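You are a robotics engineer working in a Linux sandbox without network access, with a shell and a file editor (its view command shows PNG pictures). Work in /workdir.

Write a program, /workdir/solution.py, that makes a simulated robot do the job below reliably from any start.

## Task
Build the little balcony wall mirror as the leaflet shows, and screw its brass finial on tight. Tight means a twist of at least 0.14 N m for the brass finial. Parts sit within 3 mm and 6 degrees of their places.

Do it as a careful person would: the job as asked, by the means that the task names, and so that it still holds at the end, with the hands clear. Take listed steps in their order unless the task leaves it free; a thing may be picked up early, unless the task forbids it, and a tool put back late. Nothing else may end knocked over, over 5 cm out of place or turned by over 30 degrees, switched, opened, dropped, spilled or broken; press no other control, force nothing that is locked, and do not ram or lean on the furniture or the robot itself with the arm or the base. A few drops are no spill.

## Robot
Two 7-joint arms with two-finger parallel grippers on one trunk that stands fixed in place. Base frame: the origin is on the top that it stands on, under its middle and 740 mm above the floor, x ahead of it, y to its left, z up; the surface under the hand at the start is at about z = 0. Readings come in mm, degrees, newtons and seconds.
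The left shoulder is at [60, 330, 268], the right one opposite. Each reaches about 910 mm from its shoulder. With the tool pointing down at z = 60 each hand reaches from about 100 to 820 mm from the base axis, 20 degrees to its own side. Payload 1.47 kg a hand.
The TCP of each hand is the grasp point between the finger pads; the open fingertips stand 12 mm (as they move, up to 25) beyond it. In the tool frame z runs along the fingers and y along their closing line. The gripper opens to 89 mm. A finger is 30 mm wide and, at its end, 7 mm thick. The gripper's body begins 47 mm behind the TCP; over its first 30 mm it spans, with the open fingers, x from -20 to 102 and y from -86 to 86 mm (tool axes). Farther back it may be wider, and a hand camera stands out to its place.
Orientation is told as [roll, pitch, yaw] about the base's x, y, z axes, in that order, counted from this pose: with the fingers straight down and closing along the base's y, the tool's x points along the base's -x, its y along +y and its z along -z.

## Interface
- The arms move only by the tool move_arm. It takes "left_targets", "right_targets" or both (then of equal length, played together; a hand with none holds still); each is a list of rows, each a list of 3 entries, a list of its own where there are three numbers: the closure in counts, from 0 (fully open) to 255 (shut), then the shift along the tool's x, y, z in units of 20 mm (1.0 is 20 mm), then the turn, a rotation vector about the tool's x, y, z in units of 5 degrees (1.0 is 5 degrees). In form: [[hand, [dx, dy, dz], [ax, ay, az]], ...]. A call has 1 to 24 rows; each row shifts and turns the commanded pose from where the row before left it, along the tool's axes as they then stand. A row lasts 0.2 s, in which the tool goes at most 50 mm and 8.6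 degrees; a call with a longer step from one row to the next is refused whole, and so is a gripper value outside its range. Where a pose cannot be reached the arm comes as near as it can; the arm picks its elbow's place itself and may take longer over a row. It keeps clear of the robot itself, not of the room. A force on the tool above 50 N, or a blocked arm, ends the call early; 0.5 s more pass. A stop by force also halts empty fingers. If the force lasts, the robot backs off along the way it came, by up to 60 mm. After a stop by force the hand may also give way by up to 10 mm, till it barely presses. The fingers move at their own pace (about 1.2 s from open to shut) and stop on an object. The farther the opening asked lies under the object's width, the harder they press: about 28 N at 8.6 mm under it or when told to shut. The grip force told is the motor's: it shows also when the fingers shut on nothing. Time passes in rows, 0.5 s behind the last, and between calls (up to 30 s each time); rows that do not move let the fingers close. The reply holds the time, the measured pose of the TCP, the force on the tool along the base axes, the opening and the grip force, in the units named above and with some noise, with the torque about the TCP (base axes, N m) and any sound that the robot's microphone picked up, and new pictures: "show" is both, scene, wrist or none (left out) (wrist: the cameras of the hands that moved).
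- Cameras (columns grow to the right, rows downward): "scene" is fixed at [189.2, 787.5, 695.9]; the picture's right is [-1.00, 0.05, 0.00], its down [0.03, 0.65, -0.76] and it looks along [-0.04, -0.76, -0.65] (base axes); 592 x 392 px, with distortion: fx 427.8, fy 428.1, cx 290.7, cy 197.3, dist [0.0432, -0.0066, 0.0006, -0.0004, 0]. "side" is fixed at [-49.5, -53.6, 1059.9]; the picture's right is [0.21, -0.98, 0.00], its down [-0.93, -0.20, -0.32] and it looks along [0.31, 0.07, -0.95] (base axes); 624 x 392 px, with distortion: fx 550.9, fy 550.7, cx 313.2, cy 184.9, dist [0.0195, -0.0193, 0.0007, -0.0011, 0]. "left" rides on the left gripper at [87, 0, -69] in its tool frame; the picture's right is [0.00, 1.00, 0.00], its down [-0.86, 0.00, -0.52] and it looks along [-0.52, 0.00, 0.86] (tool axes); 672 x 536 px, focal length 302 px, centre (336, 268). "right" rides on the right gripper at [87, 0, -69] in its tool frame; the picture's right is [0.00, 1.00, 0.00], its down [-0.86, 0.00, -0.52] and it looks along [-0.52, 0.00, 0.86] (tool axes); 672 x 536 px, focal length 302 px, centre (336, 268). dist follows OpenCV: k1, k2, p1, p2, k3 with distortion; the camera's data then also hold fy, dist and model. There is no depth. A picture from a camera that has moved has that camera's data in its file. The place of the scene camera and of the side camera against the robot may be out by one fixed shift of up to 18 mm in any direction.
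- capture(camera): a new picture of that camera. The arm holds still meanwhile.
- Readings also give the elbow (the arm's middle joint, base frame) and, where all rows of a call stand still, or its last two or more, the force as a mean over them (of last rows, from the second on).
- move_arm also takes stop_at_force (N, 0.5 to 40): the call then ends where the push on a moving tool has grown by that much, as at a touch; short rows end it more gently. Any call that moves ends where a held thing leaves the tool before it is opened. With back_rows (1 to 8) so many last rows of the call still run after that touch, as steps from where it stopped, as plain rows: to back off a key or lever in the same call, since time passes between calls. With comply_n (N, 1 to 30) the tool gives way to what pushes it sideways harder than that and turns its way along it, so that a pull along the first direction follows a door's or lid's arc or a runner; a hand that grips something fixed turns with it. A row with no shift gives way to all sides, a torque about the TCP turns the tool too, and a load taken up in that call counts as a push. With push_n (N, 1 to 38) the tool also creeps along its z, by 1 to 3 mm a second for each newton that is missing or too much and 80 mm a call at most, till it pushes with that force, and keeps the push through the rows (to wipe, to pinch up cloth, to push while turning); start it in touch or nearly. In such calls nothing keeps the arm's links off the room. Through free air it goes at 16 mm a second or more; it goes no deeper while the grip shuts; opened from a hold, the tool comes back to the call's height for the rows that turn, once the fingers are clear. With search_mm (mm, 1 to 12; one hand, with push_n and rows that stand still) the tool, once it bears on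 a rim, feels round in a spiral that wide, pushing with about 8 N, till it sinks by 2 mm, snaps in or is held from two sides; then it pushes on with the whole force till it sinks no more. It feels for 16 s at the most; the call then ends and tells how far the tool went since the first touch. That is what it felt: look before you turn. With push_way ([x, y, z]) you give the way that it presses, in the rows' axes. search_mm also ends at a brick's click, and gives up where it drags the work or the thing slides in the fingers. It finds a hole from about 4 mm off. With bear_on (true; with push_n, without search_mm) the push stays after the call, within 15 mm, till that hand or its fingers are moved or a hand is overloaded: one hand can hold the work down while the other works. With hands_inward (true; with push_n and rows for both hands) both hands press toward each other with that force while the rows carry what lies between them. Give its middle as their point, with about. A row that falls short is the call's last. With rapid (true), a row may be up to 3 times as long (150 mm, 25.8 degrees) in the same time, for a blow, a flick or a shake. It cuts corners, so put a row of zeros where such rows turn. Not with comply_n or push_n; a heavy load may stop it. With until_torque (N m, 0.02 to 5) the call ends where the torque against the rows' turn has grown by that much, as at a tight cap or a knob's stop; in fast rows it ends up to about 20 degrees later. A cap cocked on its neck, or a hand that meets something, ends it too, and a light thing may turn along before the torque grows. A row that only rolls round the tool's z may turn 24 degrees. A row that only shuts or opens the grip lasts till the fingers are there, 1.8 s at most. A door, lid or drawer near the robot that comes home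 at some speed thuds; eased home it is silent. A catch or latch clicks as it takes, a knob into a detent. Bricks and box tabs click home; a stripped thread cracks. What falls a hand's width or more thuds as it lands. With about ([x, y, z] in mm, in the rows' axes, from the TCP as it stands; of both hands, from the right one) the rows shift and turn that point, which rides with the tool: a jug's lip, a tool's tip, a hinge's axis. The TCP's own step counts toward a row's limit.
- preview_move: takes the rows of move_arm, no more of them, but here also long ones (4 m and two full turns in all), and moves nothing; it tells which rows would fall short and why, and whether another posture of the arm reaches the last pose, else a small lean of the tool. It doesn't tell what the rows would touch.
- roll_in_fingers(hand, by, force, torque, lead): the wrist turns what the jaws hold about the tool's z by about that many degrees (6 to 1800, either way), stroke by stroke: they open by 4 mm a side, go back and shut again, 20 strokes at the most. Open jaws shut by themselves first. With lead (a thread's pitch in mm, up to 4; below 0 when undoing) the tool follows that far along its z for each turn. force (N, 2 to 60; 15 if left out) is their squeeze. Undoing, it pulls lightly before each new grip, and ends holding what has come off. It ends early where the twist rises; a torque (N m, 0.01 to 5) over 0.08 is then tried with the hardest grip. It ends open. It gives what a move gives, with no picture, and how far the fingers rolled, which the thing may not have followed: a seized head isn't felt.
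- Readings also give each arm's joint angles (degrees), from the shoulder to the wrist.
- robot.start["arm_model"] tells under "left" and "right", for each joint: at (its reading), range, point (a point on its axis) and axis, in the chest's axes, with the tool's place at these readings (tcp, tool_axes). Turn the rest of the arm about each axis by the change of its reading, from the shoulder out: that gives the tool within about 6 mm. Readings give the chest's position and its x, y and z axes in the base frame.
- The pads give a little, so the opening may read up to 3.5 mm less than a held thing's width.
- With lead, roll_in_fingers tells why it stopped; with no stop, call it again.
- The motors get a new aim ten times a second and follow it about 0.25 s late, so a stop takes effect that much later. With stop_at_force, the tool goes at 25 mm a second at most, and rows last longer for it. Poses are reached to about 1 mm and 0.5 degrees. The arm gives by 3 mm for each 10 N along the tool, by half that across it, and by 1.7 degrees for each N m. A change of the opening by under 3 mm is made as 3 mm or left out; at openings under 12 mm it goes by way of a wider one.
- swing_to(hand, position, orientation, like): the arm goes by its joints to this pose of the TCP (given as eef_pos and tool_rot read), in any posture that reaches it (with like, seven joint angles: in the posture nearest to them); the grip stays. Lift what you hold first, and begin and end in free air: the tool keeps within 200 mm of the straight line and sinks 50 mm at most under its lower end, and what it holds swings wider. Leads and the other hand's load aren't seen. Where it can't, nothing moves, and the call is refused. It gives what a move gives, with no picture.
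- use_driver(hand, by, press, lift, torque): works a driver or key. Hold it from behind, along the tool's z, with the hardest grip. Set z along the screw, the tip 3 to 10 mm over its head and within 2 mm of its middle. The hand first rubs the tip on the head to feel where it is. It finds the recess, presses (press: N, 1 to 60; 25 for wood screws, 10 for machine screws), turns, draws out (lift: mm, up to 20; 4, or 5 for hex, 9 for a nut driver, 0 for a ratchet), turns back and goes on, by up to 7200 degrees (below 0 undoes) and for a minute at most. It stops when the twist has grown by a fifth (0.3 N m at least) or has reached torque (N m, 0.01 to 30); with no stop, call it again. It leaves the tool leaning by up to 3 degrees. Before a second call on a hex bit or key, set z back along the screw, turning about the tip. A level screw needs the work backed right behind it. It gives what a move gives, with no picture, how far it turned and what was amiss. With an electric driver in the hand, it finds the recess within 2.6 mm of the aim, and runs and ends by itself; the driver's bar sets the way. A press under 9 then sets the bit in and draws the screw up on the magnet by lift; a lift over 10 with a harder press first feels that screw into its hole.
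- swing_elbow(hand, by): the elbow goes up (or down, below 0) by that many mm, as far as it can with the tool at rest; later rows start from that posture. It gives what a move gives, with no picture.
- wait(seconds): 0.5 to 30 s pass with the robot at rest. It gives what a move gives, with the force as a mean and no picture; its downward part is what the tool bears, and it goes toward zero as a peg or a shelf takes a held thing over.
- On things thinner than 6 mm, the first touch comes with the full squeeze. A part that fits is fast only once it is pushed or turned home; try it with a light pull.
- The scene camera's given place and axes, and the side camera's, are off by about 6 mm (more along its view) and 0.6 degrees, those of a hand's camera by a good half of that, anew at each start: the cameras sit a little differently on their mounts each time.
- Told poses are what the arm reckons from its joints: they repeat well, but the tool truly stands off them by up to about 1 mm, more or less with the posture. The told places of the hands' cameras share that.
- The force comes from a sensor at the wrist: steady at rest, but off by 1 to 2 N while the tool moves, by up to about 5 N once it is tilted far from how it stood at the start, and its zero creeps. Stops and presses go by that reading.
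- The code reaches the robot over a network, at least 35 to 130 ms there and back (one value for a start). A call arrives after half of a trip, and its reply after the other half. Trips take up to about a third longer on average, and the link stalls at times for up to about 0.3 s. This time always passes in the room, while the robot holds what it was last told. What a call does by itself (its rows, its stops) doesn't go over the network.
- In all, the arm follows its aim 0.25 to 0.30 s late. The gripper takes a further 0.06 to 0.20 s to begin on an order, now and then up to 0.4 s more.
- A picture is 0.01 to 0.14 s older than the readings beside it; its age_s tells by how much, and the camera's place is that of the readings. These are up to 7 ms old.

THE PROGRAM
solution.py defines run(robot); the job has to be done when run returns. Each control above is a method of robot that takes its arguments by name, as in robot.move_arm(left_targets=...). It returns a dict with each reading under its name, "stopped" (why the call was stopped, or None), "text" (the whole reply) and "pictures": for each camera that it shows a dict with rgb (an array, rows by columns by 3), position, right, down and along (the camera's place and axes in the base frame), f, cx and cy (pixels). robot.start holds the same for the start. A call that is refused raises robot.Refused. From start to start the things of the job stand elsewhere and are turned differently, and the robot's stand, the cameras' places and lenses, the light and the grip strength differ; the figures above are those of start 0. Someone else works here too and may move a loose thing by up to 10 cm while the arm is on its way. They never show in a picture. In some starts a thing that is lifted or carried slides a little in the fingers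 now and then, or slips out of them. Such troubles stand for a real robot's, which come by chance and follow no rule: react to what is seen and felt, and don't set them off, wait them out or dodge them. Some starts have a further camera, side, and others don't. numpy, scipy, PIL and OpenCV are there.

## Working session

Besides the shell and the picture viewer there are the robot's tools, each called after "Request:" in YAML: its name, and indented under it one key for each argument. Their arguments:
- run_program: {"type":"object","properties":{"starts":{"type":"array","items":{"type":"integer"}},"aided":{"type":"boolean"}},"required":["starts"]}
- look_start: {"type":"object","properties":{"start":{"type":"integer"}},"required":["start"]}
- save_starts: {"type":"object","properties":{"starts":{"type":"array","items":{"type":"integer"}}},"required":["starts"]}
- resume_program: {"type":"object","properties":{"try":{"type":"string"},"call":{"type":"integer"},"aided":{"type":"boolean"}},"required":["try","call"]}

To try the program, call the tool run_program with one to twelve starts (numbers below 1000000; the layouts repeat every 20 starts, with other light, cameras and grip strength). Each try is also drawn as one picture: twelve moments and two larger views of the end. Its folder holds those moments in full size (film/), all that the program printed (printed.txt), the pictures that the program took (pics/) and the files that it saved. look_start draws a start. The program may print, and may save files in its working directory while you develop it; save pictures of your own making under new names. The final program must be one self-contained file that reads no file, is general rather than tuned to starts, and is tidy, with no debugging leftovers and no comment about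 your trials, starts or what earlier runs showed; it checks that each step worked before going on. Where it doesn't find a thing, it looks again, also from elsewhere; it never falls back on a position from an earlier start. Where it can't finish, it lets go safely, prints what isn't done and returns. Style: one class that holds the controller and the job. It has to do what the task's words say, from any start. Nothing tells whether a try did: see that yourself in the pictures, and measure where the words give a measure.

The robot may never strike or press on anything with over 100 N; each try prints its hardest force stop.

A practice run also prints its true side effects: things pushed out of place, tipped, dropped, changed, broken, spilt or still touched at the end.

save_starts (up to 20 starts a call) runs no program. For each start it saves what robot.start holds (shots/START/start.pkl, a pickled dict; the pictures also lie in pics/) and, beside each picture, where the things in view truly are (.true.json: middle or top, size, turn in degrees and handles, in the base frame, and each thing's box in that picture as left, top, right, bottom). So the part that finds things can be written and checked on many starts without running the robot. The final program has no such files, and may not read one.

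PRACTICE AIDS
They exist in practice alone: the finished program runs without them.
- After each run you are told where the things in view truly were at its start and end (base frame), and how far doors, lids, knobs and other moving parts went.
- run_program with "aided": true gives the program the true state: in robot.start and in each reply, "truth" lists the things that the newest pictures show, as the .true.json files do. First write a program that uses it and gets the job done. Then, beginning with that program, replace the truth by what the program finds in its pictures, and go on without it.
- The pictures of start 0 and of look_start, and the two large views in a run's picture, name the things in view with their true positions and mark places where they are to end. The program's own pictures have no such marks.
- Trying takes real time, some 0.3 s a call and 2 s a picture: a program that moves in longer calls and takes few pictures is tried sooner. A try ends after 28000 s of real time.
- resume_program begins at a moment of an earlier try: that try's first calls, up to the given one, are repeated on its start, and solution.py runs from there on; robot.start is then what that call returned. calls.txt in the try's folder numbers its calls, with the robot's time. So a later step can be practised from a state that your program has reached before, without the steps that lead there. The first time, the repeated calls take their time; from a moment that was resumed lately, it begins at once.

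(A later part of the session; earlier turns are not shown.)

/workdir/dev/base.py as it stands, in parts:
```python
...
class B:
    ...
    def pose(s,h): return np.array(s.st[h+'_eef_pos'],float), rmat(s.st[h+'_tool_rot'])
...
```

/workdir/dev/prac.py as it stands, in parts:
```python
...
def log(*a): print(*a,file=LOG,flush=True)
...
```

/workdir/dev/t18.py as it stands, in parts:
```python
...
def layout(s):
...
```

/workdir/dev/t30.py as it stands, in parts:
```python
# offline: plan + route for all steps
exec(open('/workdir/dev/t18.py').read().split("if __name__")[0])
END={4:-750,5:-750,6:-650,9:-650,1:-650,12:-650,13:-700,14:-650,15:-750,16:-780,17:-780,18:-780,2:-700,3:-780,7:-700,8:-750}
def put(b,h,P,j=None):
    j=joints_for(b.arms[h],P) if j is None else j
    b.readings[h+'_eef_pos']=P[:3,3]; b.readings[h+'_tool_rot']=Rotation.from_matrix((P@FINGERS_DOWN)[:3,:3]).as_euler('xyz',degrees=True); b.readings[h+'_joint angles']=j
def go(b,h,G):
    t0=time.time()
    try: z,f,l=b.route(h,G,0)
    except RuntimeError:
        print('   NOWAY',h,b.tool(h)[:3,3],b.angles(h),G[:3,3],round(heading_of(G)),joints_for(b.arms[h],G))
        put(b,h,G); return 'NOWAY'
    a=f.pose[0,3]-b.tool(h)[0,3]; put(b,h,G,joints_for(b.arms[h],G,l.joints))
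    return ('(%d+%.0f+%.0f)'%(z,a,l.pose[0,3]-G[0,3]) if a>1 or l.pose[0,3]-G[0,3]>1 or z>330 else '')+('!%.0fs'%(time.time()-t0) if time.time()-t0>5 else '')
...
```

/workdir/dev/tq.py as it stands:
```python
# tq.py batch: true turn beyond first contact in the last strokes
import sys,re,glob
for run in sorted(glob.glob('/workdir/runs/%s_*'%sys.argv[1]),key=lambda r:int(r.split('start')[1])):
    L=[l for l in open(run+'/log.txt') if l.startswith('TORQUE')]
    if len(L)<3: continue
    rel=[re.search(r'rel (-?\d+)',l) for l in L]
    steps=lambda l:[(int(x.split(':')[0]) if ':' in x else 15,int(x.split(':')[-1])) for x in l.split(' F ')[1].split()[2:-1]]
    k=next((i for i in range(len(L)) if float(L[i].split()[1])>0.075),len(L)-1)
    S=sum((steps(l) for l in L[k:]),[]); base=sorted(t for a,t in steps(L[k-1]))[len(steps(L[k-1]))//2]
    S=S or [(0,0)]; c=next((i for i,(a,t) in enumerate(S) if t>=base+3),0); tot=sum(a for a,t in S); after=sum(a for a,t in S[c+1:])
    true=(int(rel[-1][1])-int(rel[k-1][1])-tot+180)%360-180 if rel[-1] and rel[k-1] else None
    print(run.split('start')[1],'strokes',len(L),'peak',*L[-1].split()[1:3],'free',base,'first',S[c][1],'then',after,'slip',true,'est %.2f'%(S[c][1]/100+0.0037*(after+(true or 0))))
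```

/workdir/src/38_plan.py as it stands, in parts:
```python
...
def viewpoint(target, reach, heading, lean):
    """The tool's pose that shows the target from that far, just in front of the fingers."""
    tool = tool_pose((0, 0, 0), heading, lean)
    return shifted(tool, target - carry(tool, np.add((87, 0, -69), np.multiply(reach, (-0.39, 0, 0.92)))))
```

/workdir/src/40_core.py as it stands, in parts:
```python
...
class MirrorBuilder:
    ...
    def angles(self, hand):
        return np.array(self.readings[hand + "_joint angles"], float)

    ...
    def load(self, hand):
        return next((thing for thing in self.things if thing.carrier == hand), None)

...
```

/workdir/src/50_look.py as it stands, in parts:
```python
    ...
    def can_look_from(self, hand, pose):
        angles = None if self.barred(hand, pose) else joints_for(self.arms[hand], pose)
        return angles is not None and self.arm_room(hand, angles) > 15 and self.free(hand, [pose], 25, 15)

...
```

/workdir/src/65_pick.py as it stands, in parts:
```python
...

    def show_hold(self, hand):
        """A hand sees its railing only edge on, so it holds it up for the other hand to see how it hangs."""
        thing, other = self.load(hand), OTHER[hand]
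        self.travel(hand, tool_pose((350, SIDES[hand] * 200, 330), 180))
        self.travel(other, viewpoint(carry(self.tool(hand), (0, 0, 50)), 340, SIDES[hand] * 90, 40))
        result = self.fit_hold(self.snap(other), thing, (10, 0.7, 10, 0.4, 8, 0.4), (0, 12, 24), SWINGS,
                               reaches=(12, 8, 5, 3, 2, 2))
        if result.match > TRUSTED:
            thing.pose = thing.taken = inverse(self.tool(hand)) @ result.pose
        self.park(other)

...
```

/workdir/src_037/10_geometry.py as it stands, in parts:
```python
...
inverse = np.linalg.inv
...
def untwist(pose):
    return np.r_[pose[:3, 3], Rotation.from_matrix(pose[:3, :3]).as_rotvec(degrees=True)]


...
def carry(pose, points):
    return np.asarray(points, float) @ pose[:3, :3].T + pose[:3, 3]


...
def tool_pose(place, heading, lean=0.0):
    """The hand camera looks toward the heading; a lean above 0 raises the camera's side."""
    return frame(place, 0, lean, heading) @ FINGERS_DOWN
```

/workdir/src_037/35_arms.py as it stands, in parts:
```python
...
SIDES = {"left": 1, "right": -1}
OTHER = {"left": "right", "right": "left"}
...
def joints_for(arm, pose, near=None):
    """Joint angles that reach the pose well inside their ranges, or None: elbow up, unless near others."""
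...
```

```bash
cd /workdir && cat > dev/t45.py <<'E'
exec(open('/workdir/dev/t30.py').read().rsplit("if __name__",1)[0])
for s in (4,6):
 for lean,reach in ((-40,340),(-30,300),(-45,300)):
  for h in SIDES:
    b=layout(s); b.table_end=END[s]; o=OTHER[h]
    for x in SIDES: put(b,x,tool_pose((400,max(SIDES[x]*560,b.table_end+140),480),180))
    P=tool_pose((350,SIDES[h]*200,330),180); print(s,lean,reach,h,go(b,h,P),b.angles(h))
    Q=viewpoint(carry(P,(0,0,50)),reach,SIDES[h]*90,lean); print('  ',Q[:3,3],joints_for(b.arms[o],Q),b.can_look_from(o,Q),go(b,o,Q))
    print('  ',go(b,o,tool_pose((400,max(SIDES[o]*560,b.table_end+140),480),180)))
E
timeout 500 python3 dev/t45.py; cat dev/prac.py dev/run_x.py dev/run_a.py
```

```text
4 -40 340 left  [ 24. -31.   0. 129.   0.  82.  24.]
   [350.   8. 437.] [ 50. -26. -11. 120.  29.  61. 120.] True (437+0+0)
   (437+0+0)
4 -40 340 right  [ 24. -31.   0. 129.   0.  82.  24.]
   [350.  -8. 437.] [ 50. -26. -11. 120.  29.  61. 120.] True (437+0+0)
   (437+0+0)
4 -30 300 left  [ 24. -31.   0. 129.   0.  82.  24.]
   [350.  71. 444.] [ 51. -13.  -5. 105.  21.  67. 132.] True (444+0+0)
   (444+0+0)
4 -30 300 right  [ 24. -31.   0. 129.   0.  82.  24.]
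   [350. -71. 444.] [ 51. -13.  -5. 105.  21.  67. 132.] True (444+0+0)
   (444+0+0)
4 -45 300 left  [ 24. -31.   0. 129.   0.  82.  24.]
   [350.  32. 405.] [ 55. -26. -14. 127.  35.  51. 115.] True (405+0+0)
   (405+0+0)
4 -45 300 right  [ 24. -31.   0. 129.   0.  82.  24.]
   [350. -32. 405.] [ 55. -26. -14. 127.  35.  51. 115.] True (405+0+0)
   (405+0+0)
6 -40 340 left  [ 24. -31.   0. 129.  -0.  82.  24.]
   [350.   8. 437.] [ 50. -26. -11. 120.  29.  61. 120.] True (437+0+0)
   (437+0+0)
6 -40 340 right  [ 24. -31.   0. 129.  -0.  82.  24.]
   [350.  -8. 437.] [ 50. -26. -11. 120.  29.  61. 120.] True (437+0+0)
   (437+0+0)
6 -30 300 left  [ 24. -31.   0. 129.  -0.  82.  24.]
   [350.  71. 444.] [ 51. -13.  -5. 105.  21.  67. 132.] True (444+0+0)
   (444+0+0)
6 -30 300 right  [ 24. -31.   0. 129.  -0.  82.  24.]
   [350. -71. 444.] [ 51. -13.  -5. 105.  21.  67. 132.] True (444+0+0)
   (444+0+0)
6 -45 300 left  [ 24. -31.   0. 129.  -0.  82.  24.]
   [350.  32. 405.] [ 55. -26. -14. 127.  35.  51. 115.] True (405+0+0)
   (405+0+0)
6 -45 300 right  [ 24. -31.   0. 129.  -0.  82.  24.]
   [350. -32. 405.] [ 55. -26. -14. 127.  35.  51. 115.] True (405+0+0)
   (405+0+0)


# ---- practice wrapper (logging only)
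import pickle,time,traceback
np.set_printoptions(precision=1,suppress=True,linewidth=200)
KIND={'mirror wall sill':'sill','short railing':'short railing','long railing':'long railing','turned pillar':'pillar','red canopy':'canopy','white dome':'dome','brass finial':'finial','balcony mirror leaflet':'leaflet','canopy tray':'canopy tray','railing tray':'railing tray'}
LOG=open('log.txt','w')
def log(*a): print(*a,file=LOG,flush=True)
def brief(p): return '%s y%.1f t%.1f'%(p[:3,3].round(1),bearing(p[:3,0]) if tilt_of(p)<45 or abs(p[2,0])<0.5 else bearing(p[:3,2]),tilt_of(p))
_fit=fit; FITS=[]
def fit(view,model,guess,pivot,spread,*a,**k):
    r=_fit(view,model,guess,pivot,spread,*a,**k); FITS.append(r); del FITS[:-60]; return r
class P(MirrorBuilder):
    n=0; views=None
    def call(self,control,**a):
        try: r=super().call(control,**a)
        except self.robot.Refused as e: log('   REFUSED',control,str(e)[:200]); raise
        self.n+=1
        h=a.get('hand') or ('left' if 'left_targets' in a else 'right')
        if control=='preview_move': 'every row' in r['text'] or 'another posture' in r['text'] or log('   #%d preview'%self.n,h,r['text'].split('row 1:')[-1][:80])
        elif control!='capture' and ('short' in r['text'] or (r['stopped'] and 'as much as was asked' not in r['stopped']) or set(a)-{'left_targets','right_targets','hand','position','orientation','like','stop_at_force','push_n'} or 'sound' in r['text'].lower() or 'hear' in r['text'].lower()):
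            log('   #%d t%.0f'%(self.n,r['time']),control,{k:v for k,v in a.items() if 'targets' not in k and k not in('hand','position','orientation','like')},'->',np.array(r[h+'_eef_pos']),'F',np.array(r[h+'_force']),'gap',r[h+'_finger_gap'],'|',r['stopped'],'|',' '.join(l for l in r['text'].split('\n') if not l.startswith(('left_','right_','time','chest','left joints','right joints','stopped')))[:260])
        return r
    def snap(self,hand):
        v=super().snap(hand); v.n=self.n
        self.views=self.views or {}
        self.views[self.n]=dict(camera=v.camera,focal=v.focal,centre=v.centre,tool=v.tool,gap=v.gap,hand=hand,gains=np.median(self.casts[hand],axis=0),truth=self.readings.get('truth'),readings={k:x for k,x in self.readings.items() if k.startswith(('left_','right_'))},before=[(t.kind,self.place_of(t),t.carrier,t.trust) for t in self.things])
        self.last=self.n
        return v
    def note(self,view):
        self.views[view.n]['after']=[(t.kind,self.place_of(t),t.carrier,t.trust) for t in self.things]; self.views[view.n]['camera']=view.camera
    def review(self,view,*a,**k):
        t0=time.process_time(); super().review(view,*a,**k); self.note(view)
        if not (a or k): log('#%d review %s %.1fs:'%(view.n,view.hand,time.process_time()-t0),' '.join('%s%s:%.2f%s'%(t.kind[:3],t.kind.split()[-1][0],t.trust,self.err(t,view)) for t in sorted(self.things,key=lambda t:list(SHAPES).index(t.kind)) if not t.carrier))
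    def err(self,t,view):
        tr=[x for x in self.views[view.n]['truth'] or [] if KIND.get(x['name'])==t.kind]
        if not tr or t.kind=='leaflet': return ''
        m=SHAPES[t.kind]; pts=surface(m.solids,400.); c=carry(self.place_of(t),(pts.min(0)+pts.max(0))/2)
        x=min(tr,key=lambda x:norm(c-x['centre'])); e=norm(c-x['centre']); dy=wrapped(bearing(self.place_of(t)[:3,0])-x['yaw']) if m.period else 0
        if m.period==180: dy=wrapped(2*dy)/2
        dt=tilt_of(self.place_of(t))-x.get('tilt',0)
        return '(e%.0f,%.0f,%.0f)'%(e,dy,dt) if e>2.5 or abs(dy)>2.5 or abs(dt)>5 else ''
    def survey(self,hand):
        super().survey(hand); log('calibrated',hand,untwist(self.mounts[hand]).round(1).tolist(),'sill',brief(self.sill.pose),'table',self.table_end)
    def stash(self,name):
        pickle.dump({k:getattr(self,k) for k in ('things','mounts','casts','closures','upset','out_of_reach','arms','n','steps_done','table_end')},open('state_%s.pkl'%name,'wb')); log('STASH',name,'call',self.n)
    def restore(self,run,name):
        self.__dict__.update(pickle.load(open('/workdir/runs/%s/state_%s.pkl'%(run,name),'rb'))); self.call('wait',seconds=0.5)
    def save(self):
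        pickle.dump(self.views,open('views.pkl','wb'))
    def leads_on(self,hand,step,pose):
        t0=time.process_time(); r=super().leads_on(hand,step,pose); log('leads_on',r,brief(pose),'%.1fs'%(time.process_time()-t0)); return r
    def plan_grasp(self,hand,step,thing,*a):
        t0=time.process_time(); n=self.n; p=super().plan_grasp(hand,step,thing,*a)
        log('plan',hand,'land' if a[0] else 'seat',thing.kind,brief(thing.pose),'%.1fs %d previews'%(time.process_time()-t0,self.n-n),p and ('cost %.1f tool %s hd %.0f lean %.0f local %s'%(p.cost,p.tool[:3,3],bearing(p.tool[:3,1])-90,np.degrees(np.arcsin(p.tool[2,0])),p.grasp.tool[:3,3])))
        return p
    def check_hold(self,view):
        t=self.load(view.hand)
        old=t.pose; del FITS[:]
        try: super().check_hold(view)
        finally:
            self.note(view)
            log('#%d hold'%view.n,t.kind,' '.join('m%.2f s%.2f'%(r.match,r.seen) for r in FITS[:2]),'wide%.2f'%max(r.match for r in FITS[2:]) if FITS[2:] else '',untwist(t.pose@inverse(old)).round(1).tolist(),'gap',view.gap)
    def shows_seated(self,view,thing):
        r=super().shows_seated(view,thing); self.note(view); f=FITS[-1]
        log('#%d SEAT'%view.n,thing.kind,r,'m%.2f s%.2f'%(f.match,f.seen),f.change.round(1).tolist()); return r
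    def add(self,step):
        i=[j for j,x in enumerate(STEPS) if x is step][0]
        if i not in self.stashed: self.stash(i); self.stashed=self.stashed+(i,)
        log('==== STEP',i,step.kind,'t%.0f'%self.readings['time']); super().add(step)
    stashed=()
    def recover(self):
        log('SETBACK #%d'%self.n,traceback.format_exc().strip().split('\n')[-1],'|',' '.join(f.name for f in traceback.extract_tb(__import__('sys').exc_info()[2])[1:])); super().recover()
    def stroke(self,hand,step,finial,arc):
        p=self.tool(hand)
        try: super().stroke(hand,step,finial,arc)
        finally: log('TORQUE %.2f'%finial.twist,finial.beyond,self.yaws(),self.fol,'#%d arc'%self.n,arc,'from',p[:3,3].round(1),'hd %.0f'%heading_of(p),'left %.1f'%(finial.pose[2,3]-167.3),'z',self.zs[:1],self.zs[-2:],'F %.1f %.1f'%(max(self.fs+(0,)),np.mean(self.fs or 0)),' '.join(self.rolls)); self.rolls=self.zs=self.fs=()
    def track(self,view,thing):
        old=thing.pose; r=super().track(view,thing)
        if thing.kind=='sill' and self.load(view.hand): log('#%d sill'%view.n,r,'%.2f'%thing.trust,untwist(inverse(old)@thing.pose).round(2).tolist(),'z%.2f'%thing.pose[2,3])
        return r
    def spin(self,hand,c,*a,**k):
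        super().spin(hand,c,*a,**k); r=self.readings; self.rolls=self.rolls+(('%.0f:'%a[0] if a[0]!=15 else '')+'%.0f'%(100*r[hand+'_torque'][2]),); self.zs+=(r[hand+'_eef_pos'][2],); self.fs+=(norm(r[hand+'_force'][:2]),)
    rolls=zs=fs=()
    def yaws(self):
        T={x['name']:x for x in self.readings.get('truth') or []}
        try: return 'sill %s %.0f rel %.0f'%(T['mirror wall sill']['centre'][:2],T['mirror wall sill']['yaw'],wrapped(T['mirror wall sill']['yaw']-T['brass finial']['yaw']))
        except KeyError: return ''
    def follow(self,hand,finial):
        old=self.sill.pose
        try: super().follow(hand,finial)
        finally:
            T={x['name']:x for x in self.readings.get('truth') or []}; f=FITS[-1]
            self.fol='fol m%.2f s%.2f %s'%(f.match,f.seen,f.change[:3].round(1).tolist())
    fol=''
    def start_thread(self,hand,step):
        self.stash('thread'); super().start_thread(hand,step)
    def press_down(self,hand,goal,*a,**k):
        r=super().press_down(hand,goal,*a,**k); log('PRESS',self.load(hand).kind,'short %.1f'%r,'at',self.tool(hand)[:3,3].round(2).tolist(),'F',self.readings[hand+'_force'],'T',self.readings[hand+'_torque'],'#%d'%self.n); return r
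def run(robot):
    b=P(robot)
    try:
        b.restore('036_start39','thread'); b.load('right').tries=2
        b.persist(b.add,STEPS[7])
    except Exception: log(traceback.format_exc()); print('CRASH',traceback.format_exc()[-200:])
    b.save()
def run(robot):
    b=P(robot)
    try: b.build()
    except Exception: log(traceback.format_exc()); print('CRASH',traceback.format_exc()[-200:])
    b.save()
```

```bash
cd /workdir && sed -i 's/(0, 0, 50)), 340, SIDES\[hand\] \* 90, 40))/(0, 0, 50)), 300, SIDES[hand] * 90, -45))/' src/65_pick.py && grep -n "viewpoint" src/65_pick.py && python3 - <<'E'
s=open('/workdir/dev/prac.py').read()
if 'def show_hold' not in s:
    s=s.replace("    def shows_seated(self","""    def show_hold(self,hand):
        t=self.load(hand); old=t.pose; del FITS[:]
        super().show_hold(hand); f=max(FITS,key=lambda r:r.hits)
        log('#%d SHOW'%self.last,t.kind,'m%.2f s%.2f'%(f.match,f.seen),untwist(t.pose@inverse(old)).round(1).tolist())
    def shows_seated(self""",1)
    open('/workdir/dev/prac.py','w').write(s)
E
./mk.sh run_a; cp -r src src_039 2>/dev/null; cat dev/lg.sh
```

```text
83:        self.travel(other, viewpoint(carry(self.tool(hand), (0, 0, 50)), 300, SIDES[hand] * 90, -45))
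1972 solution.py
#!/bin/sh
# lg.sh run [from-pattern] [lines]
sed -n "/${2:-==== STEP}/,\$p" /workdir/runs/$1/log.txt | grep -v " review \|^    [ ~^]*[~^]$\|^  File\|^    [a-z]" | sed 's/ T \[[^]]*\]//' | cut -c1-${W:-170} | head -${3:-60}
```

Request:
run_program:
  starts: [43,44,55,57]
  aided: true

```text
start 43: the program ran to its end; ended at 813 s after 643 calls; force stops 0; side effects: none; picture: runs/039_start43/film.png
truly, at the start (base frame, mm): mirror wall sill middle [288.0, -112.0, 88.0], turned -9.0 degrees; short railing middle [297.0, 276.0, 24.0], turned -100.0 degrees; short railing middle [281.0, 181.0, 24.0], turned -100.0 degrees; long railing middle [348.0, 218.0, 24.0], turned -100.0 degrees; turned pillar middle [244.0, 277.0, 66.0], turned -100.0 degrees; turned pillar middle [230.0, 198.0, 66.0], turned -100.0 degrees; red canopy middle [349.0, -350.0, 16.0], turned -90.0 degrees; white dome middle [175.0, -386.0, 14.0], turned -127.0 degrees; brass finial middle [257.0, -361.0, 15.0], turned 31.0 degrees; canopy tray middle [310.0, -350.0, 7.0], turned -90.0 degrees; balcony mirror leaflet middle [587.0, -346.0, 133.0], turned -86.0 degrees; railing tray middle [294.0, 228.0, 8.0], turned -100.0 degrees
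truly, at the end (base frame, mm): mirror wall sill middle [287.0, -114.0, 88.0], turned -9.0 degrees; short railing middle [351.0, -129.0, 30.0], turned 81.0 degrees; short railing middle [221.0, -109.0, 30.0], turned 81.0 degrees; long railing middle [282.0, -143.0, 30.0], turned 171.0 degrees; turned pillar middle [240.0, -113.0, 68.0], turned 116.0 degrees; turned pillar middle [331.0, -128.0, 68.0], turned 54.0 degrees; red canopy middle [288.0, -109.0, 129.0], turned -9.0 degrees; white dome middle [289.0, -103.0, 154.0], turned -146.0 degrees; brass finial middle [289.0, -103.0, 183.0], turned -177.0 degrees
The mirror is built and its finial is tight.

start 44: the program ran to its end; ended at 955 s after 790 calls; force stops 0; side effects: none; picture: runs/039_start44/film.png
truly, at the start (base frame, mm): mirror wall sill middle [235.0, 5.0, 88.0], turned -115.0 degrees; short railing middle [309.0, 324.0, 24.0], turned -91.0 degrees; short railing middle [308.0, 228.0, 24.0], turned -91.0 degrees; long railing middle [369.0, 276.0, 24.0], turned -91.0 degrees; turned pillar middle [256.0, 317.0, 66.0], turned -91.0 degrees; turned pillar middle [255.0, 237.0, 66.0], turned -91.0 degrees; red canopy middle [298.0, -227.0, 16.0], turned 7.0 degrees; white dome middle [140.0, -251.0, 14.0], turned -164.0 degrees; brass finial middle [248.0, -305.0, 21.0], turned -90.0 degrees; balcony mirror leaflet middle [590.0, -204.0, 133.0], turned -98.0 degrees; canopy tray middle [310.0, -250.0, 7.0], turned -90.0 degrees; railing tray middle [314.0, 276.0, 8.0], turned -91.0 degrees
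truly, at the end (base frame, mm): mirror wall sill middle [237.0, 4.0, 88.0], turned -113.0 degrees; short railing middle [206.0, -54.0, 30.0], turned -23.0 degrees; short railing middle [258.0, 67.0, 30.0], turned -23.0 degrees; long railing middle [210.0, 16.0, 30.0], turned -113.0 degrees; turned pillar middle [212.0, -35.0, 68.0], turned -92.0 degrees; turned pillar middle [248.0, 49.0, 68.0], turned -116.0 degrees; red canopy middle [241.0, 3.0, 129.0], turned -113.0 degrees; white dome middle [247.0, 0.0, 154.0], turned -70.0 degrees; brass finial middle [247.0, 0.0, 183.0], turned 35.0 degrees
Setback: the short railing does not go into its slot.
Setback: the short railing does not go into its slot.
Setback: the short railing lies in the fingers in no known way.
Setback: the canopy lies in the fingers in no known way.
Setback: the right hand is stopped on its way.
The mirror is built and its finial is tight.

start 55: the program ran to its end; ended at 922 s after 715 calls; force stops 0; side effects: none; picture: runs/039_start55/film.png
truly, at the start (base frame, mm): mirror wall sill middle [351.0, 3.0, 88.0], turned 81.0 degrees; short railing middle [262.0, 346.0, 24.0], turned -80.0 degrees; short railing middle [279.0, 251.0, 24.0], turned -80.0 degrees; long railing middle [330.0, 309.0, 24.0], turned -80.0 degrees; turned pillar middle [212.0, 329.0, 66.0], turned -80.0 degrees; turned pillar middle [226.0, 250.0, 66.0], turned -80.0 degrees; red canopy middle [345.0, -282.0, 16.0], turned -89.0 degrees; white dome middle [240.0, -220.0, 19.0], turned 110.0 degrees; brass finial middle [136.0, -210.0, 10.0], turned 33.0 degrees; balcony mirror leaflet middle [539.0, -270.0, 133.0], turned -86.0 degrees; railing tray middle [276.0, 300.0, 8.0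], turned -80.0 degrees; canopy tray middle [306.0, -283.0, 7.0], turned -89.0 degrees
truly, at the end (base frame, mm): mirror wall sill middle [351.0, 5.0, 88.0], turned 78.0 degrees; short railing middle [342.0, -60.0, 30.0], turned 168.0 degrees; short railing middle [370.0, 69.0, 30.0], turned 168.0 degrees; long railing middle [379.0, -1.0, 30.0], turned 78.0 degrees; turned pillar middle [368.0, 49.0, 68.0], turned -80.0 degrees; turned pillar middle [348.0, -41.0, 68.0], turned -143.0 degrees; red canopy middle [348.0, 6.0, 129.0], turned 78.0 degrees; white dome middle [340.0, 8.0, 154.0], turned 106.0 degrees; brass finial middle [340.0, 8.0, 183.0], turned -83.0 degrees
Setback: the right hand meets something where it would put the finial down.
The mirror is built and its finial is tight.

start 57: the program ran to its end; ended at 778 s after 647 calls; force stops 0; side effects: none; picture: runs/039_start57/film.png
truly, at the start (base frame, mm): mirror wall sill middle [264.0, -62.0, 88.0], turned 73.0 degrees; short railing middle [305.0, 238.0, 24.0], turned -114.0 degrees; short railing middle [267.0, 150.0, 24.0], turned -114.0 degrees; long railing middle [341.0, 170.0, 24.0], turned -114.0 degrees; turned pillar middle [253.0, 252.0, 66.0], turned -114.0 degrees; turned pillar middle [221.0, 179.0, 66.0], turned -114.0 degrees; red canopy middle [329.0, -329.0, 16.0], turned -80.0 degrees; white dome middle [216.0, -291.0, 19.0], turned 154.0 degrees; brass finial middle [213.0, -360.0, 15.0], turned 154.0 degrees; balcony mirror leaflet middle [558.0, -313.0, 133.0], turned -91.0 degrees; canopy tray middle [291.0, -336.0, 7.0], turned -80.0 degrees; railing tray middle [290.0, 192.0, 8.0], turned -114.0 degrees
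truly, at the end (base frame, mm): mirror wall sill middle [262.0, -69.0, 88.0], turned 72.0 degrees; short railing middle [246.0, -133.0, 30.0], turned 161.0 degrees; short railing middle [288.0, -8.0, 30.0], turned 161.0 degrees; long railing middle [289.0, -78.0, 30.0], turned 71.0 degrees; turned pillar middle [283.0, -27.0, 68.0], turned 103.0 degrees; turned pillar middle [254.0, -114.0, 68.0], turned 53.0 degrees; red canopy middle [258.0, -67.0, 129.0], turned 71.0 degrees; white dome middle [252.0, -65.0, 154.0], turned 146.0 degrees; brass finial middle [252.0, -65.0, 183.0], turned -62.0 degrees
Setback: the right hand is stopped on its way.
The mirror is built and its finial is tight.
```

```bash
cd /workdir; for s in 44 55 57 43; do echo == $s; grep -n "SETBACK\|SHOW\|STEP" runs/039_start$s/log.txt | cut -c1-170; done; python3 dev/tq.py 039; W=180 dev/lg.sh 039_start44 "STEP 0" 75
```

```text
== 44
18:==== STEP 0 short railing t64
33:SETBACK #80 RuntimeError: the short railing does not go into its slot | add add insert wedge_in
34:==== STEP 0 short railing t123
44:SETBACK #106 RuntimeError: the short railing does not go into its slot | add add insert wedge_in
45:==== STEP 0 short railing t150
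46:#112 SHOW short railing m0.55 s0.64 [0.6, -0.1, 3.7, 0.3, -3.6, 0.1]
54:SETBACK #140 RuntimeError: the short railing lies in the fingers in no known way | add add fetch pick grip check_hold check_hold
55:==== STEP 0 short railing t201
56:#145 SHOW short railing m0.45 s0.66 [0.0, 0.0, 0.0, 0.0, -0.0, -0.0]
73:==== STEP 1 short railing t260
92:==== STEP 2 long railing t312
109:==== STEP 3 pillar t361
122:==== STEP 4 pillar t397
135:==== STEP 5 canopy t429
140:SETBACK #381 RuntimeError: the canopy lies in the fingers in no known way | add add fetch pick grip check_hold check_hold
142:==== STEP 5 canopy t450
147:SETBACK #403 RuntimeError: the right hand is stopped on its way | add add fetch pick grip move
148:==== STEP 5 canopy t481
162:==== STEP 6 dome t536
179:==== STEP 7 finial t586
== 55
18:==== STEP 0 short railing t66
35:==== STEP 1 short railing t123
50:==== STEP 2 long railing t165
65:==== STEP 3 pillar t210
78:==== STEP 4 pillar t245
91:==== STEP 5 canopy t278
104:==== STEP 6 dome t323
118:==== STEP 7 finial t383
129:SETBACK #324 RuntimeError: the right hand meets something where it would put the finial down | add add fetch set_aside
130:==== STEP 7 finial t420
== 57
18:==== STEP 0 short railing t64
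33:==== STEP 1 short railing t107
48:==== STEP 2 long railing t144
63:==== STEP 3 pillar t183
76:==== STEP 4 pillar t217
89:==== STEP 5 canopy t248
102:==== STEP 6 dome t293
116:==== STEP 7 finial t343
128:SETBACK #311 RuntimeError: the right hand is stopped on its way | add add fetch set_aside travel swing swing
129:==== STEP 7 finial t369
== 43
18:==== STEP 0 short railing t66
33:==== STEP 1 short railing t114
48:==== STEP 2 long railing t156
65:==== STEP 3 pillar t207
78:==== STEP 4 pillar t241
91:==== STEP 5 canopy t278
104:==== STEP 6 dome t323
121:==== STEP 7 finial t379
43 strokes 11 peak 0.22 12 free 5 first 10 then 45 slip -26 est 0.17
44 strokes 12 peak 0.24 54 free 2 first 9 then 72 slip -48 est 0.18
55 strokes 14 peak 0.17 69 free 0 first 3 then 135 slip -99 est 0.16
57 strokes 12 peak 0.22 36 free 2 first 13 then 39 slip -29 est 0.17
==== STEP 0 short railing t64
plan left seat short railing [309.3 229.6   4.8] y-91.2 t0.4 1.3s 4 previews cost 7.1 tool [309.6 258.6  50. ] hd -91 lean -15 local [-29.1   0.   45.1]
#52 hold short railing m0.77 s1.00 m0.90 s1.00  [-1.9, -0.4, 0.3, -0.1, 4.3, -0.0] gap 6.1
#58 hold short railing m0.61 s1.00 m0.78 s1.00  [-0.8, 0.2, -2.8, -0.1, 6.7, 0.2] gap 6.1
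#58 sill True 0.96 [-0.15, 0.85, 0.72, 0.11, 0.3, 0.16] z-0.23
#61 hold short railing m0.85 s1.00 m0.92 s1.00  [0.2, -0.1, -0.1, -0.3, -0.3, 0.0] gap 6.1
#61 sill True 1.00 [0.44, -0.55, 0.07, -0.16, -0.12, 0.02] z-0.16
PRESS short railing short 6.9 at [229.7, 79.6, 63.7] F [0.1, 0.2, 1.0] #65
PRESS short railing short 0.7 at [229.8, 80.3, 57.5] F [0.4, 0.2, 0.1] #68
PRESS short railing short 2.3 at [228.2, 80.7, 57.8] F [0.4, -0.6, 2.0] #70
PRESS short railing short 1.6 at [226.8, 82.4, 57.1] F [-1.0, 1.3, 3.0] #73
PRESS short railing short 1.1 at [226.3, 82.6, 56.6] F [-0.6, -0.9, 1.2] #76
PRESS short railing short 1.0 at [225.8, 83.1, 56.5] F [-0.4, 0.5, 5.4] #79
SETBACK #80 RuntimeError: the short railing does not go into its slot | add add insert wedge_in
==== STEP 0 short railing t123
#87 hold short railing m0.80 s1.00 m0.87 s1.00  [-0.1, 0.1, -0.0, 0.1, 0.2, 0.1] gap 6.1
#87 sill True 0.89 [-1.68, -0.57, -0.06, 0.2, 0.2, 0.42] z-0.22
#90 hold short railing m0.85 s1.00 m0.92 s1.00  [0.0, -0.1, -0.1, -0.1, -0.4, -0.1] gap 6.1
#90 sill True 1.00 [0.56, -0.49, -0.44, -0.22, -0.19, -0.13] z-0.66
PRESS short railing short 0.5 at [228.6, 81.8, 56.8] F [-0.1, 0.1, 0.5] #94
PRESS short railing short 2.6 at [227.7, 82.1, 57.5] F [-0.1, -0.2, 1.2] #96
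PRESS short railing short 1.9 at [225.1, 84.1, 56.8] F [-0.1, 0.4, 2.6] #99
PRESS short railing short 1.4 at [225.4, 82.9, 56.3] F [0.9, -0.1, 0.9] #102
PRESS short railing short 1.7 at [224.2, 83.5, 56.6] F [-0.6, 1.3, 2.9] #105
SETBACK #106 RuntimeError: the short railing does not go into its slot | add add insert wedge_in
==== STEP 0 short railing t150
#112 SHOW short railing m0.55 s0.64 [0.6, -0.1, 3.7, 0.3, -3.6, 0.1]
leads_on True [340. 530.   0.] y119.9 t0.1 0.1s
PRESS short railing short 7.4 at [355.6, 503.7, 47.9] F [0.3, -0.1, -0.3] #119
plan left seat short railing [309.2 325.5   5.6] y-90.8 t0.0 0.2s 4 previews cost 5.0 tool [309.5 350.5  51.2] hd -91 lean -0 local [-25.    0.   45.7]
#140 hold short railing m0.16 s1.00 m0.18 s1.00  [0.0, 0.0, 0.0, 0.0, -0.0, -0.0] gap 6.1
SETBACK #140 RuntimeError: the short railing lies in the fingers in no known way | add add fetch pick grip check_hold check_hold
==== STEP 0 short railing t201
#145 SHOW short railing m0.45 s0.66 [0.0, 0.0, 0.0, 0.0, -0.0, -0.0]
leads_on True [440.  70.   0.] y29.9 t0.1 0.0s
plan left seat short railing [339.5 531.2  -0.9] y120.4 t0.3 0.1s 4 previews cost 3.4 tool [344.7 522.4  44.8] hd -240 lean -0 local [-10.    0.   45.7]
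#172 hold short railing m0.78 s1.00 m0.77 s1.00  [0.2, -0.6, -0.2, -0.3, -0.5, 0.4] gap 6.1
#178 hold short railing m0.79 s1.00 m0.76 s1.00  [-0.3, -0.1, -0.1, -0.0, 0.7, 0.3] gap 6.1
#178 sill True 0.99 [-0.15, -0.83, 0.56, -0.02, 0.14, 0.49] z-0.10
#181 hold short railing m0.81 s1.00 m0.72 s1.00  [0.0, -0.0, -0.1, 0.1, -0.2, 0.1] gap 6.1
#181 sill True 1.00 [0.19, -0.09, 0.27, 0.1, -0.04, 0.05] z0.17
PRESS short railing short 0.5 at [245.4, 73.6, 61.2] F [0.1, -0.1, -0.6] #185
PRESS short railing short -0.8 at [245.7, 73.6, 57.4] F [-0.1, 0.0, -0.6] #187
PRESS short railing short 4.2 at [246.4, 73.0, 54.9] F [0.2, -0.2, -0.1] #188
#189 hold short railing m0.72 s0.88 m0.72 s0.90  [-0.3, 0.0, 0.1, 0.2, -0.1, -0.2] gap 6.1
#193 SEAT short railing True m0.93 s0.90 [0.1, -0.2, 0.5, -0.1, 0.2, 0.1, 0.3]
STASH 1 call 193
==== STEP 1 short railing t260
plan left seat short railing [399.5  48.2   0.2] y29.9 t0.0 0.6s 4 previews cost 4.6 tool [382.8  38.6  45.6] hd 30 lean 10 local [-19.3   0.   45.4]
plan left seat short railing [399.3  47.7   0.1] y-150.1 t0.1 0.6s 4 previews cost 4.4 tool [415.9  57.3  45.5] hd -150 lean 10 local [-19.3   0.   45.4]
plan left seat short railing [399.5  47.8  -0.4] y29.9 t0.1 0.6s 4 previews cost 4.7 tool [382.7  38.1  45. ] hd 30 lean 10 local [-19.3   0.   45.4]
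#226 hold short railing m0.88 s1.00 m0.90 s1.00  [0.1, 0.6, 0.1, 0.2, -0.2, 0.1] gap 6.1
#232 hold short railing m0.83 s1.00 m0.82 s1.00  [-0.2, -0.2, -0.3, -0.3, 0.5, -0.1] gap 6.1
#232 sill True 0.87 [-0.15, 0.46, -0.18, -0.21, -0.13, -0.27] z0.08
#235 hold short railing m0.79 s1.00 m0.80 s1.00  [0.1, 0.0, -0.1, 0.1, -0.1, 0.1] gap 6.1
#235 sill True 0.90 [0.11, 0.55, 0.24, 0.4, 0.46, 0.04] z0.32
PRESS short railing short -0.1 at [182.9, -42.6, 60.0] F [0.3, 0.3, -0.5] #239
PRESS short railing short -0.4 at [183.6, -42.4, 57.8] F [-0.1, 0.0, -0.5] #241
PRESS short railing short 5.1 at [183.8, -42.7, 55.8] F [0.0, 0.0, -0.3] #242
#243 hold short railing m0.78 s0.90 m0.77 s0.90  [-0.2, -0.0, 0.1, -0.1, -0.2, -0.0] gap 6.1
#247 SEAT short railing True m0.97 s0.90 [0.2, -0.2, 0.2, 0.2, 0.6, 0.1, 0.5]
STASH 2 call 247
==== STEP 2 long railing t312
plan left seat long railing [369.4 278.    5. ] y89.2 t0.3 0.8s 4 previews cost 4.7 tool [369.  243.1  50.2] hd 89 lean -10 local [-34.7   0.   45.4]
#266 hold long railing m0.88 s1.00 m0.88 s1.00  [0.1, 0.0, 0.1, -0.3, -0.0, 0.3] gap 6.1
#272 hold long railing m0.86 s1.00 m0.87 s1.00  [0.2, 0.1, -0.3, 0.3, 0.1, 0.0] gap 6.1
#272 sill True 0.82 [0.01, 0.09, -0.3, 0.38, 0.09, 0.11] z-0.21
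#275 hold long railing m0.86 s1.00 m0.86 s1.00  [-0.1, -0.0, 0.1, -0.1, -0.0, -0.0] gap 6.1
#275 sill True 0.82 [0.28, -0.13, 0.34, 0.03, -0.04, 0.18] z0.13
PRESS long railing short 3.1 at [191.4, -13.1, 64.0] F [0.6, 0.9, -0.2] #280
PRESS long railing short 3.0 at [191.7, -13.0, 63.9] F [0.0, 0.6, -0.9] #283
PRESS long railing short -0.0 at [192.0, -11.8, 60.9] F [-0.2, 0.2, -0.6] #286
PRESS long railing short -0.3 at [192.2, -11.0, 58.4] F [0.2, 0.1, -0.8] #288
PRESS long railing short 4.9 at [192.3, -11.4, 56.1] F [0.0, 0.1, -0.1] #289
#290 hold long railing m0.86 s0.83 m0.85 s0.83  [-0.3, -0.1, 0.1, 0.0, -0.1, 0.0] gap 6.1
```

```bash
cd /workdir && W=260 dev/lg.sh 039_start44 "STEP 5" 28; echo; W=260 dev/lg.sh 039_start55 "STEP 7" 26; echo;  W=260 dev/lg.sh 039_start57 "STEP 7" 24; cat dev/sv.py; ls -la --time-style=full-iso runs/039_start*/log.txt runs/039_start*/state_0.pkl
```

```text
==== STEP 5 canopy t429
plan right seat canopy [ 297.6 -220.1    3.8] y7.4 t0.5 0.1s 7 previews cost 2.7 tool [ 297.5 -220.3   37.2] hd -263 lean -0 local [ 0.   0.  33.4]
#381 hold canopy m0.07 s0.91 m0.10 s0.90 wide0.14 [0.0, 0.0, -0.0, 0.0, -0.0, 0.0] gap 52.4
SETBACK #381 RuntimeError: the canopy lies in the fingers in no known way | add add fetch pick grip check_hold check_hold
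   #382 t450 move_arm {'stop_at_force': 10} -> [ 296.8 -220.7   99.5] F [ 0.3  0.3 -0.3] gap 0.0 | stopped in row 1 (right hand): the held thing left the tool; the commanded pose is now the measured one | 
==== STEP 5 canopy t450
plan right seat canopy [ 296.9 -219.1    4.1] y8.0 t0.4 0.0s 4 previews cost 2.7 tool [ 297.1 -219.1   37.5] hd -262 lean 0 local [ 0.   0.  33.4]
   #403 t477 move_arm {} -> [ 297.6 -220.2   99.1] F [ 0.5  0.4 -0.7] gap 23.9 | stopped in row 2 (right hand): the held thing left the tool; the commanded pose is now the measured one | 
SETBACK #403 RuntimeError: the right hand is stopped on its way | add add fetch pick grip move
==== STEP 5 canopy t481
plan right seat canopy [ 297.1 -217.5    4.1] y8.0 t0.3 0.0s 4 previews cost 5.7 tool [ 297.3 -217.4   37.6] hd -82 lean -0 local [ 0.   0.  33.4]
#426 hold canopy m0.98 s0.80 m0.98 s0.80  [0.2, -0.1, 0.1, -0.2, -0.1, -0.0] gap 54.0
#431 hold canopy m0.92 s0.80 m0.92 s0.80  [0.0, 0.1, -0.1, 0.1, 0.1, -0.1] gap 54.0
#431 sill True 0.69 [1.12, -1.47, -0.03, 0.18, -0.06, 0.08] z-0.41
#434 hold canopy m0.96 s0.80 m0.96 s0.80  [0.0, -0.1, -0.0, -0.0, -0.1, 0.0] gap 54.0
#434 sill True 0.69 [-0.71, -0.24, 0.28, 0.09, 0.15, -0.16] z-0.13
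PRESS canopy short 51.2 at [241.6, 3.7, 197.2] F [0.7, 0.6, -0.1] #437
PRESS canopy short 5.4 at [242.9, 3.6, 151.4] F [0.2, 0.2, -0.1] #441
#442 hold canopy m0.96 s0.72 m0.97 s0.72  [-0.1, 0.0, 0.0, 0.0, 0.1, -0.1] gap 54.0
#446 SEAT canopy True m0.76 s0.90 [0.0, -0.0, -0.1, 0.3, 0.8, 0.1, 0.5]
STASH 6 call 446
==== STEP 6 dome t536
plan right seat dome [ 138.9 -250.2   -0.9] y3.0 t0.1 3.7s 4 previews cost 18.4 tool [ 136.2 -251.    28.5] hd -162 lean -20 local [ 2.9  0.  29.4]
plan left seat dome [ 138.9 -250.2   -0.9] y3.0 t0.1 2.5s 0 previews None
plan right seat dome [ 139.9 -251.    -0.2] y3.0 t0.1 4.6s 4 previews cost 17.4 tool [ 138.6 -253.5   29.1] hd -117 lean -20 local [ 2.9  0.  29.4]
plan left seat dome [ 139.9 -251.    -0.2] y3.0 t0.1 2.5s 0 previews None
#471 hold dome m0.81 s1.00 m0.83 s1.00  [0.3, 0.0, 0.1, 0.0, 0.3, -0.0] gap 49.2
#475 hold dome m0.73 s1.00 m0.74 s1.00  [0.0, -0.0, 0.1, -0.0, 0.0, 0.0] gap 49.2

==== STEP 7 finial t383
plan right seat finial [ 122.3 -218.3    9.4] y33.9 t89.9 0.0s 0 previews None
plan left seat finial [ 122.3 -218.3    9.4] y33.9 t89.9 0.0s 0 previews None
plan right land finial [ 122.3 -218.3    9.4] y33.9 t89.9 1.7s 6 previews cost 34.4 tool [ 129.  -213.9   31.2] hd -146 lean -30 local [21.9  0.   8.1]
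plan left land finial [ 122.3 -218.3    9.4] y33.9 t89.9 0.7s 0 previews None
#317 hold finial m0.79 s1.00 m0.79 s1.00  [-0.4, -0.2, -0.3, -0.1, 0.1, -0.1] gap 20.7
#318 hold finial m0.77 s1.00 m0.78 s1.00  [-0.0, 0.0, -0.0, 0.0, 0.0, 0.0] gap 20.7
leads_on True [165.9 -18.1   9.6] y29.8 t90.0 1.4s
   #324 t416 move_arm {'stop_at_force': 6} -> [173.7 -13.4  47.6] F [-0.3  1.4  1. ] gap 0.0 | stopped in row 3 (right hand): the held thing left the tool; the commanded pose is now the measured one | 
SETBACK #324 RuntimeError: the right hand meets something where it would put the finial down | add add fetch set_aside
==== STEP 7 finial t420
plan right seat finial [159.2 -16.8   9.7] y16.2 t90.0 0.0s 0 previews None
plan left seat finial [159.2 -16.8   9.7] y16.2 t90.0 0.0s 0 previews None
plan right land finial [159.2 -16.8   9.7] y16.2 t90.0 1.7s 4 previews cost 19.9 tool [175.6 -12.1  27.2] hd -164 lean 0 local [17.5  0.  17. ]
plan left land finial [159.2 -16.8   9.7] y16.2 t90.0 1.7s 6 previews cost 19.6 tool [175.6 -12.1  27.2] hd -164 lean 0 local [17.5  0.  17. ]
#360 hold finial m0.85 s1.00 m0.87 s1.00  [-0.4, -0.6, -0.0, -0.0, 0.2, 0.2] gap 19.9
#361 hold finial m0.76 s1.00 m0.77 s1.00  [0.1, 0.0, 0.0, 0.0, -0.1, -0.1] gap 19.9
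leads_on True [180.   17.7   4.5] y-90.2 t28.1 0.4s
   REFUSED swing_to it found no way there; nothing moved
   REFUSED swing_to it found no way there; nothing moved
   REFUSED swing_to it found no way there; nothing moved
PRESS finial short 3.6 at [179.9, 25.5, 27.2] F [0.4, 0.4, 2.1] #371
plan left seat finial [180.5  20.7  -0.2] y-90.3 t0.1 0.5s 6 previews cost 8.3 tool [180.5  20.7  26.8] hd -30 lean 0 local [ 0.  0. 27.]
plan right seat finial [180.5  20.7  -0.2] y-90.3 t0.1 0.4s 4 previews cost 9.4 tool [180.5  20.7  26.8] hd -30 lean 0 local [ 0.  0. 27.]
#407 hold finial m0.87 s1.00 m0.86 s1.00  [0.3, -0.2, 0.3, 0.0, -0.2, 0.0] gap 20.7
STASH thread call 407

==== STEP 7 finial t343
plan right seat finial [ 224.3 -359.9   17.7] y157.5 t112.2 0.0s 0 previews None
plan left seat finial [ 224.3 -359.9   17.7] y157.5 t112.2 0.0s 0 previews None
plan right land finial [ 224.3 -359.9   17.7] y157.5 t112.2 0.8s 4 previews cost 39.9 tool [ 216.7 -356.8   36.9] hd -23 lean 23 local [20.9  0.   0.3]
plan left land finial [ 224.3 -359.9   17.7] y157.5 t112.2 0.6s 0 previews None
#307 hold finial m0.85 s1.00 m0.85 s1.00  [0.0, -0.4, 0.2, -0.1, -0.1, 0.1] gap 20.1
#308 hold finial m0.90 s1.00 m0.90 s1.00  [-0.0, -0.0, -0.0, -0.0, 0.0, 0.0] gap 20.1
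leads_on True [ 328.1 -555.9    9.6] y-119.8 t90.0 1.0s
   REFUSED swing_to it found no way there; nothing moved
   #311 t365 swing_to {} -> [ 239.3 -425.5  102.6] F [-0.1  0.4  0.1] gap 0.0 | stopped (right hand): the held thing left the tool; the commanded pose is now the measured one | 
SETBACK #311 RuntimeError: the right hand is stopped on its way | add add fetch set_aside travel swing swing
==== STEP 7 finial t369
plan right seat finial [ 265.1 -462.9   -0.1] y10.0 t0.1 0.0s 0 previews None
plan left seat finial [ 265.1 -462.9   -0.1] y10.0 t0.1 0.0s 0 previews None
plan right land finial [ 265.1 -462.9   -0.1] y10.0 t0.1 3.3s 4 previews cost 22.0 tool [ 266.9 -472.7   28.4] hd -80 lean -0 local [10.   0.  28.5]
plan left land finial [ 265.1 -462.9   -0.1] y10.0 t0.1 3.4s 5 previews cost 36.4 tool [ 264.8 -460.8   30.5] hd -260 lean 30 local [ 2.1  0.  30.6]
#343 hold finial m0.81 s1.00 m0.81 s1.00  [-0.4, 0.0, -0.0, 0.1, -0.2, 0.0] gap 19.5
#344 hold finial m0.79 s1.00 m0.78 s1.00  [-0.0, 0.0, -0.0, 0.0, -0.1, 0.0] gap 19.5
leads_on True [ 320. -570.    0.] y89.8 t0.1 0.5s
PRESS finial short 5.9 at [330.4, -570.6, 29.4] F [0.1, 0.2, 0.6] #349
plan right seat finial [ 319.9 -570.3   -0.4] y89.7 t0.2 0.5s 4 previews cost 10.2 tool [ 319.9 -570.3   26.6] hd -0 lean -0 local [ 0.  0. 27.]
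plan left seat finial [ 319.9 -570.3   -0.4] y89.7 t0.2 0.7s 0 previews None
#370 hold finial m0.85 s1.00 m0.89 s1.00  [-0.2, -0.5, 0.1, -0.0, -0.3, 0.0] gap 19.5
STASH thread call 370
# show views: run n1,n2,.. kinds [full]
exec(open('/workdir/dev/lib2.py').read())
ims=[]
args=sys.argv[1:]; full='full' in args; args=[a for a in args if a!='full']
size=(740,600)
if args[0][0]=='x': size=tuple(map(int,args[0][1:].split(','))); args=args[1:]
for run,ns,kinds in zip(args[::3],args[1::3],args[2::3]):
    ns=[int(x) for x in ns.split(',')]; V=runviews(run,ns)
    for n in ns:
        v=V[n]; b=builder(v,'after')
        th=[t for t in b.things if t.kind in kinds.split(',') or (t.carrier in SIDES and 'held' in kinds)]
        ims.append(show(b,v,th,size,'%s #%d'%(v.run,n),full=full))
sheet(ims,min(len(ims),1500//size[0]))
-rw-r--r-- 1 agent agent 16368 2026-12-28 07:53:32.215641290 +0000 runs/039_start43/log.txt
-rw-r--r-- 1 agent agent  6125 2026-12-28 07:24:36.004197354 +0000 runs/039_start43/state_0.pkl
-rw-r--r-- 1 agent agent 20530 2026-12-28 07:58:37.839654181 +0000 runs/039_start44/log.txt
-rw-r--r-- 1 agent agent  6142 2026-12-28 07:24:30.008293446 +0000 runs/039_start44/state_0.pkl
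-rw-r--r-- 1 agent agent 16909 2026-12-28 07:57:14.167650652 +0000 runs/039_start55/log.txt
-rw-r--r-- 1 agent agent  6142 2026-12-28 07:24:38.037820099 +0000 runs/039_start55/state_0.pkl
-rw-r--r-- 1 agent agent 16416 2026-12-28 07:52:31.351638723 +0000 runs/039_start57/log.txt
-rw-r--r-- 1 agent agent  6142 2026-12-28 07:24:29.655279353 +0000 runs/039_start57/state_0.pkl
```

```bash
cd /workdir && python3 dev/sv.py 039_start44 112,145,140,381 'held' full; ls -la pics/a.png
```

```text
-rw-r--r-- 1 agent agent 2067886 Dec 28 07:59 pics/a.png
```

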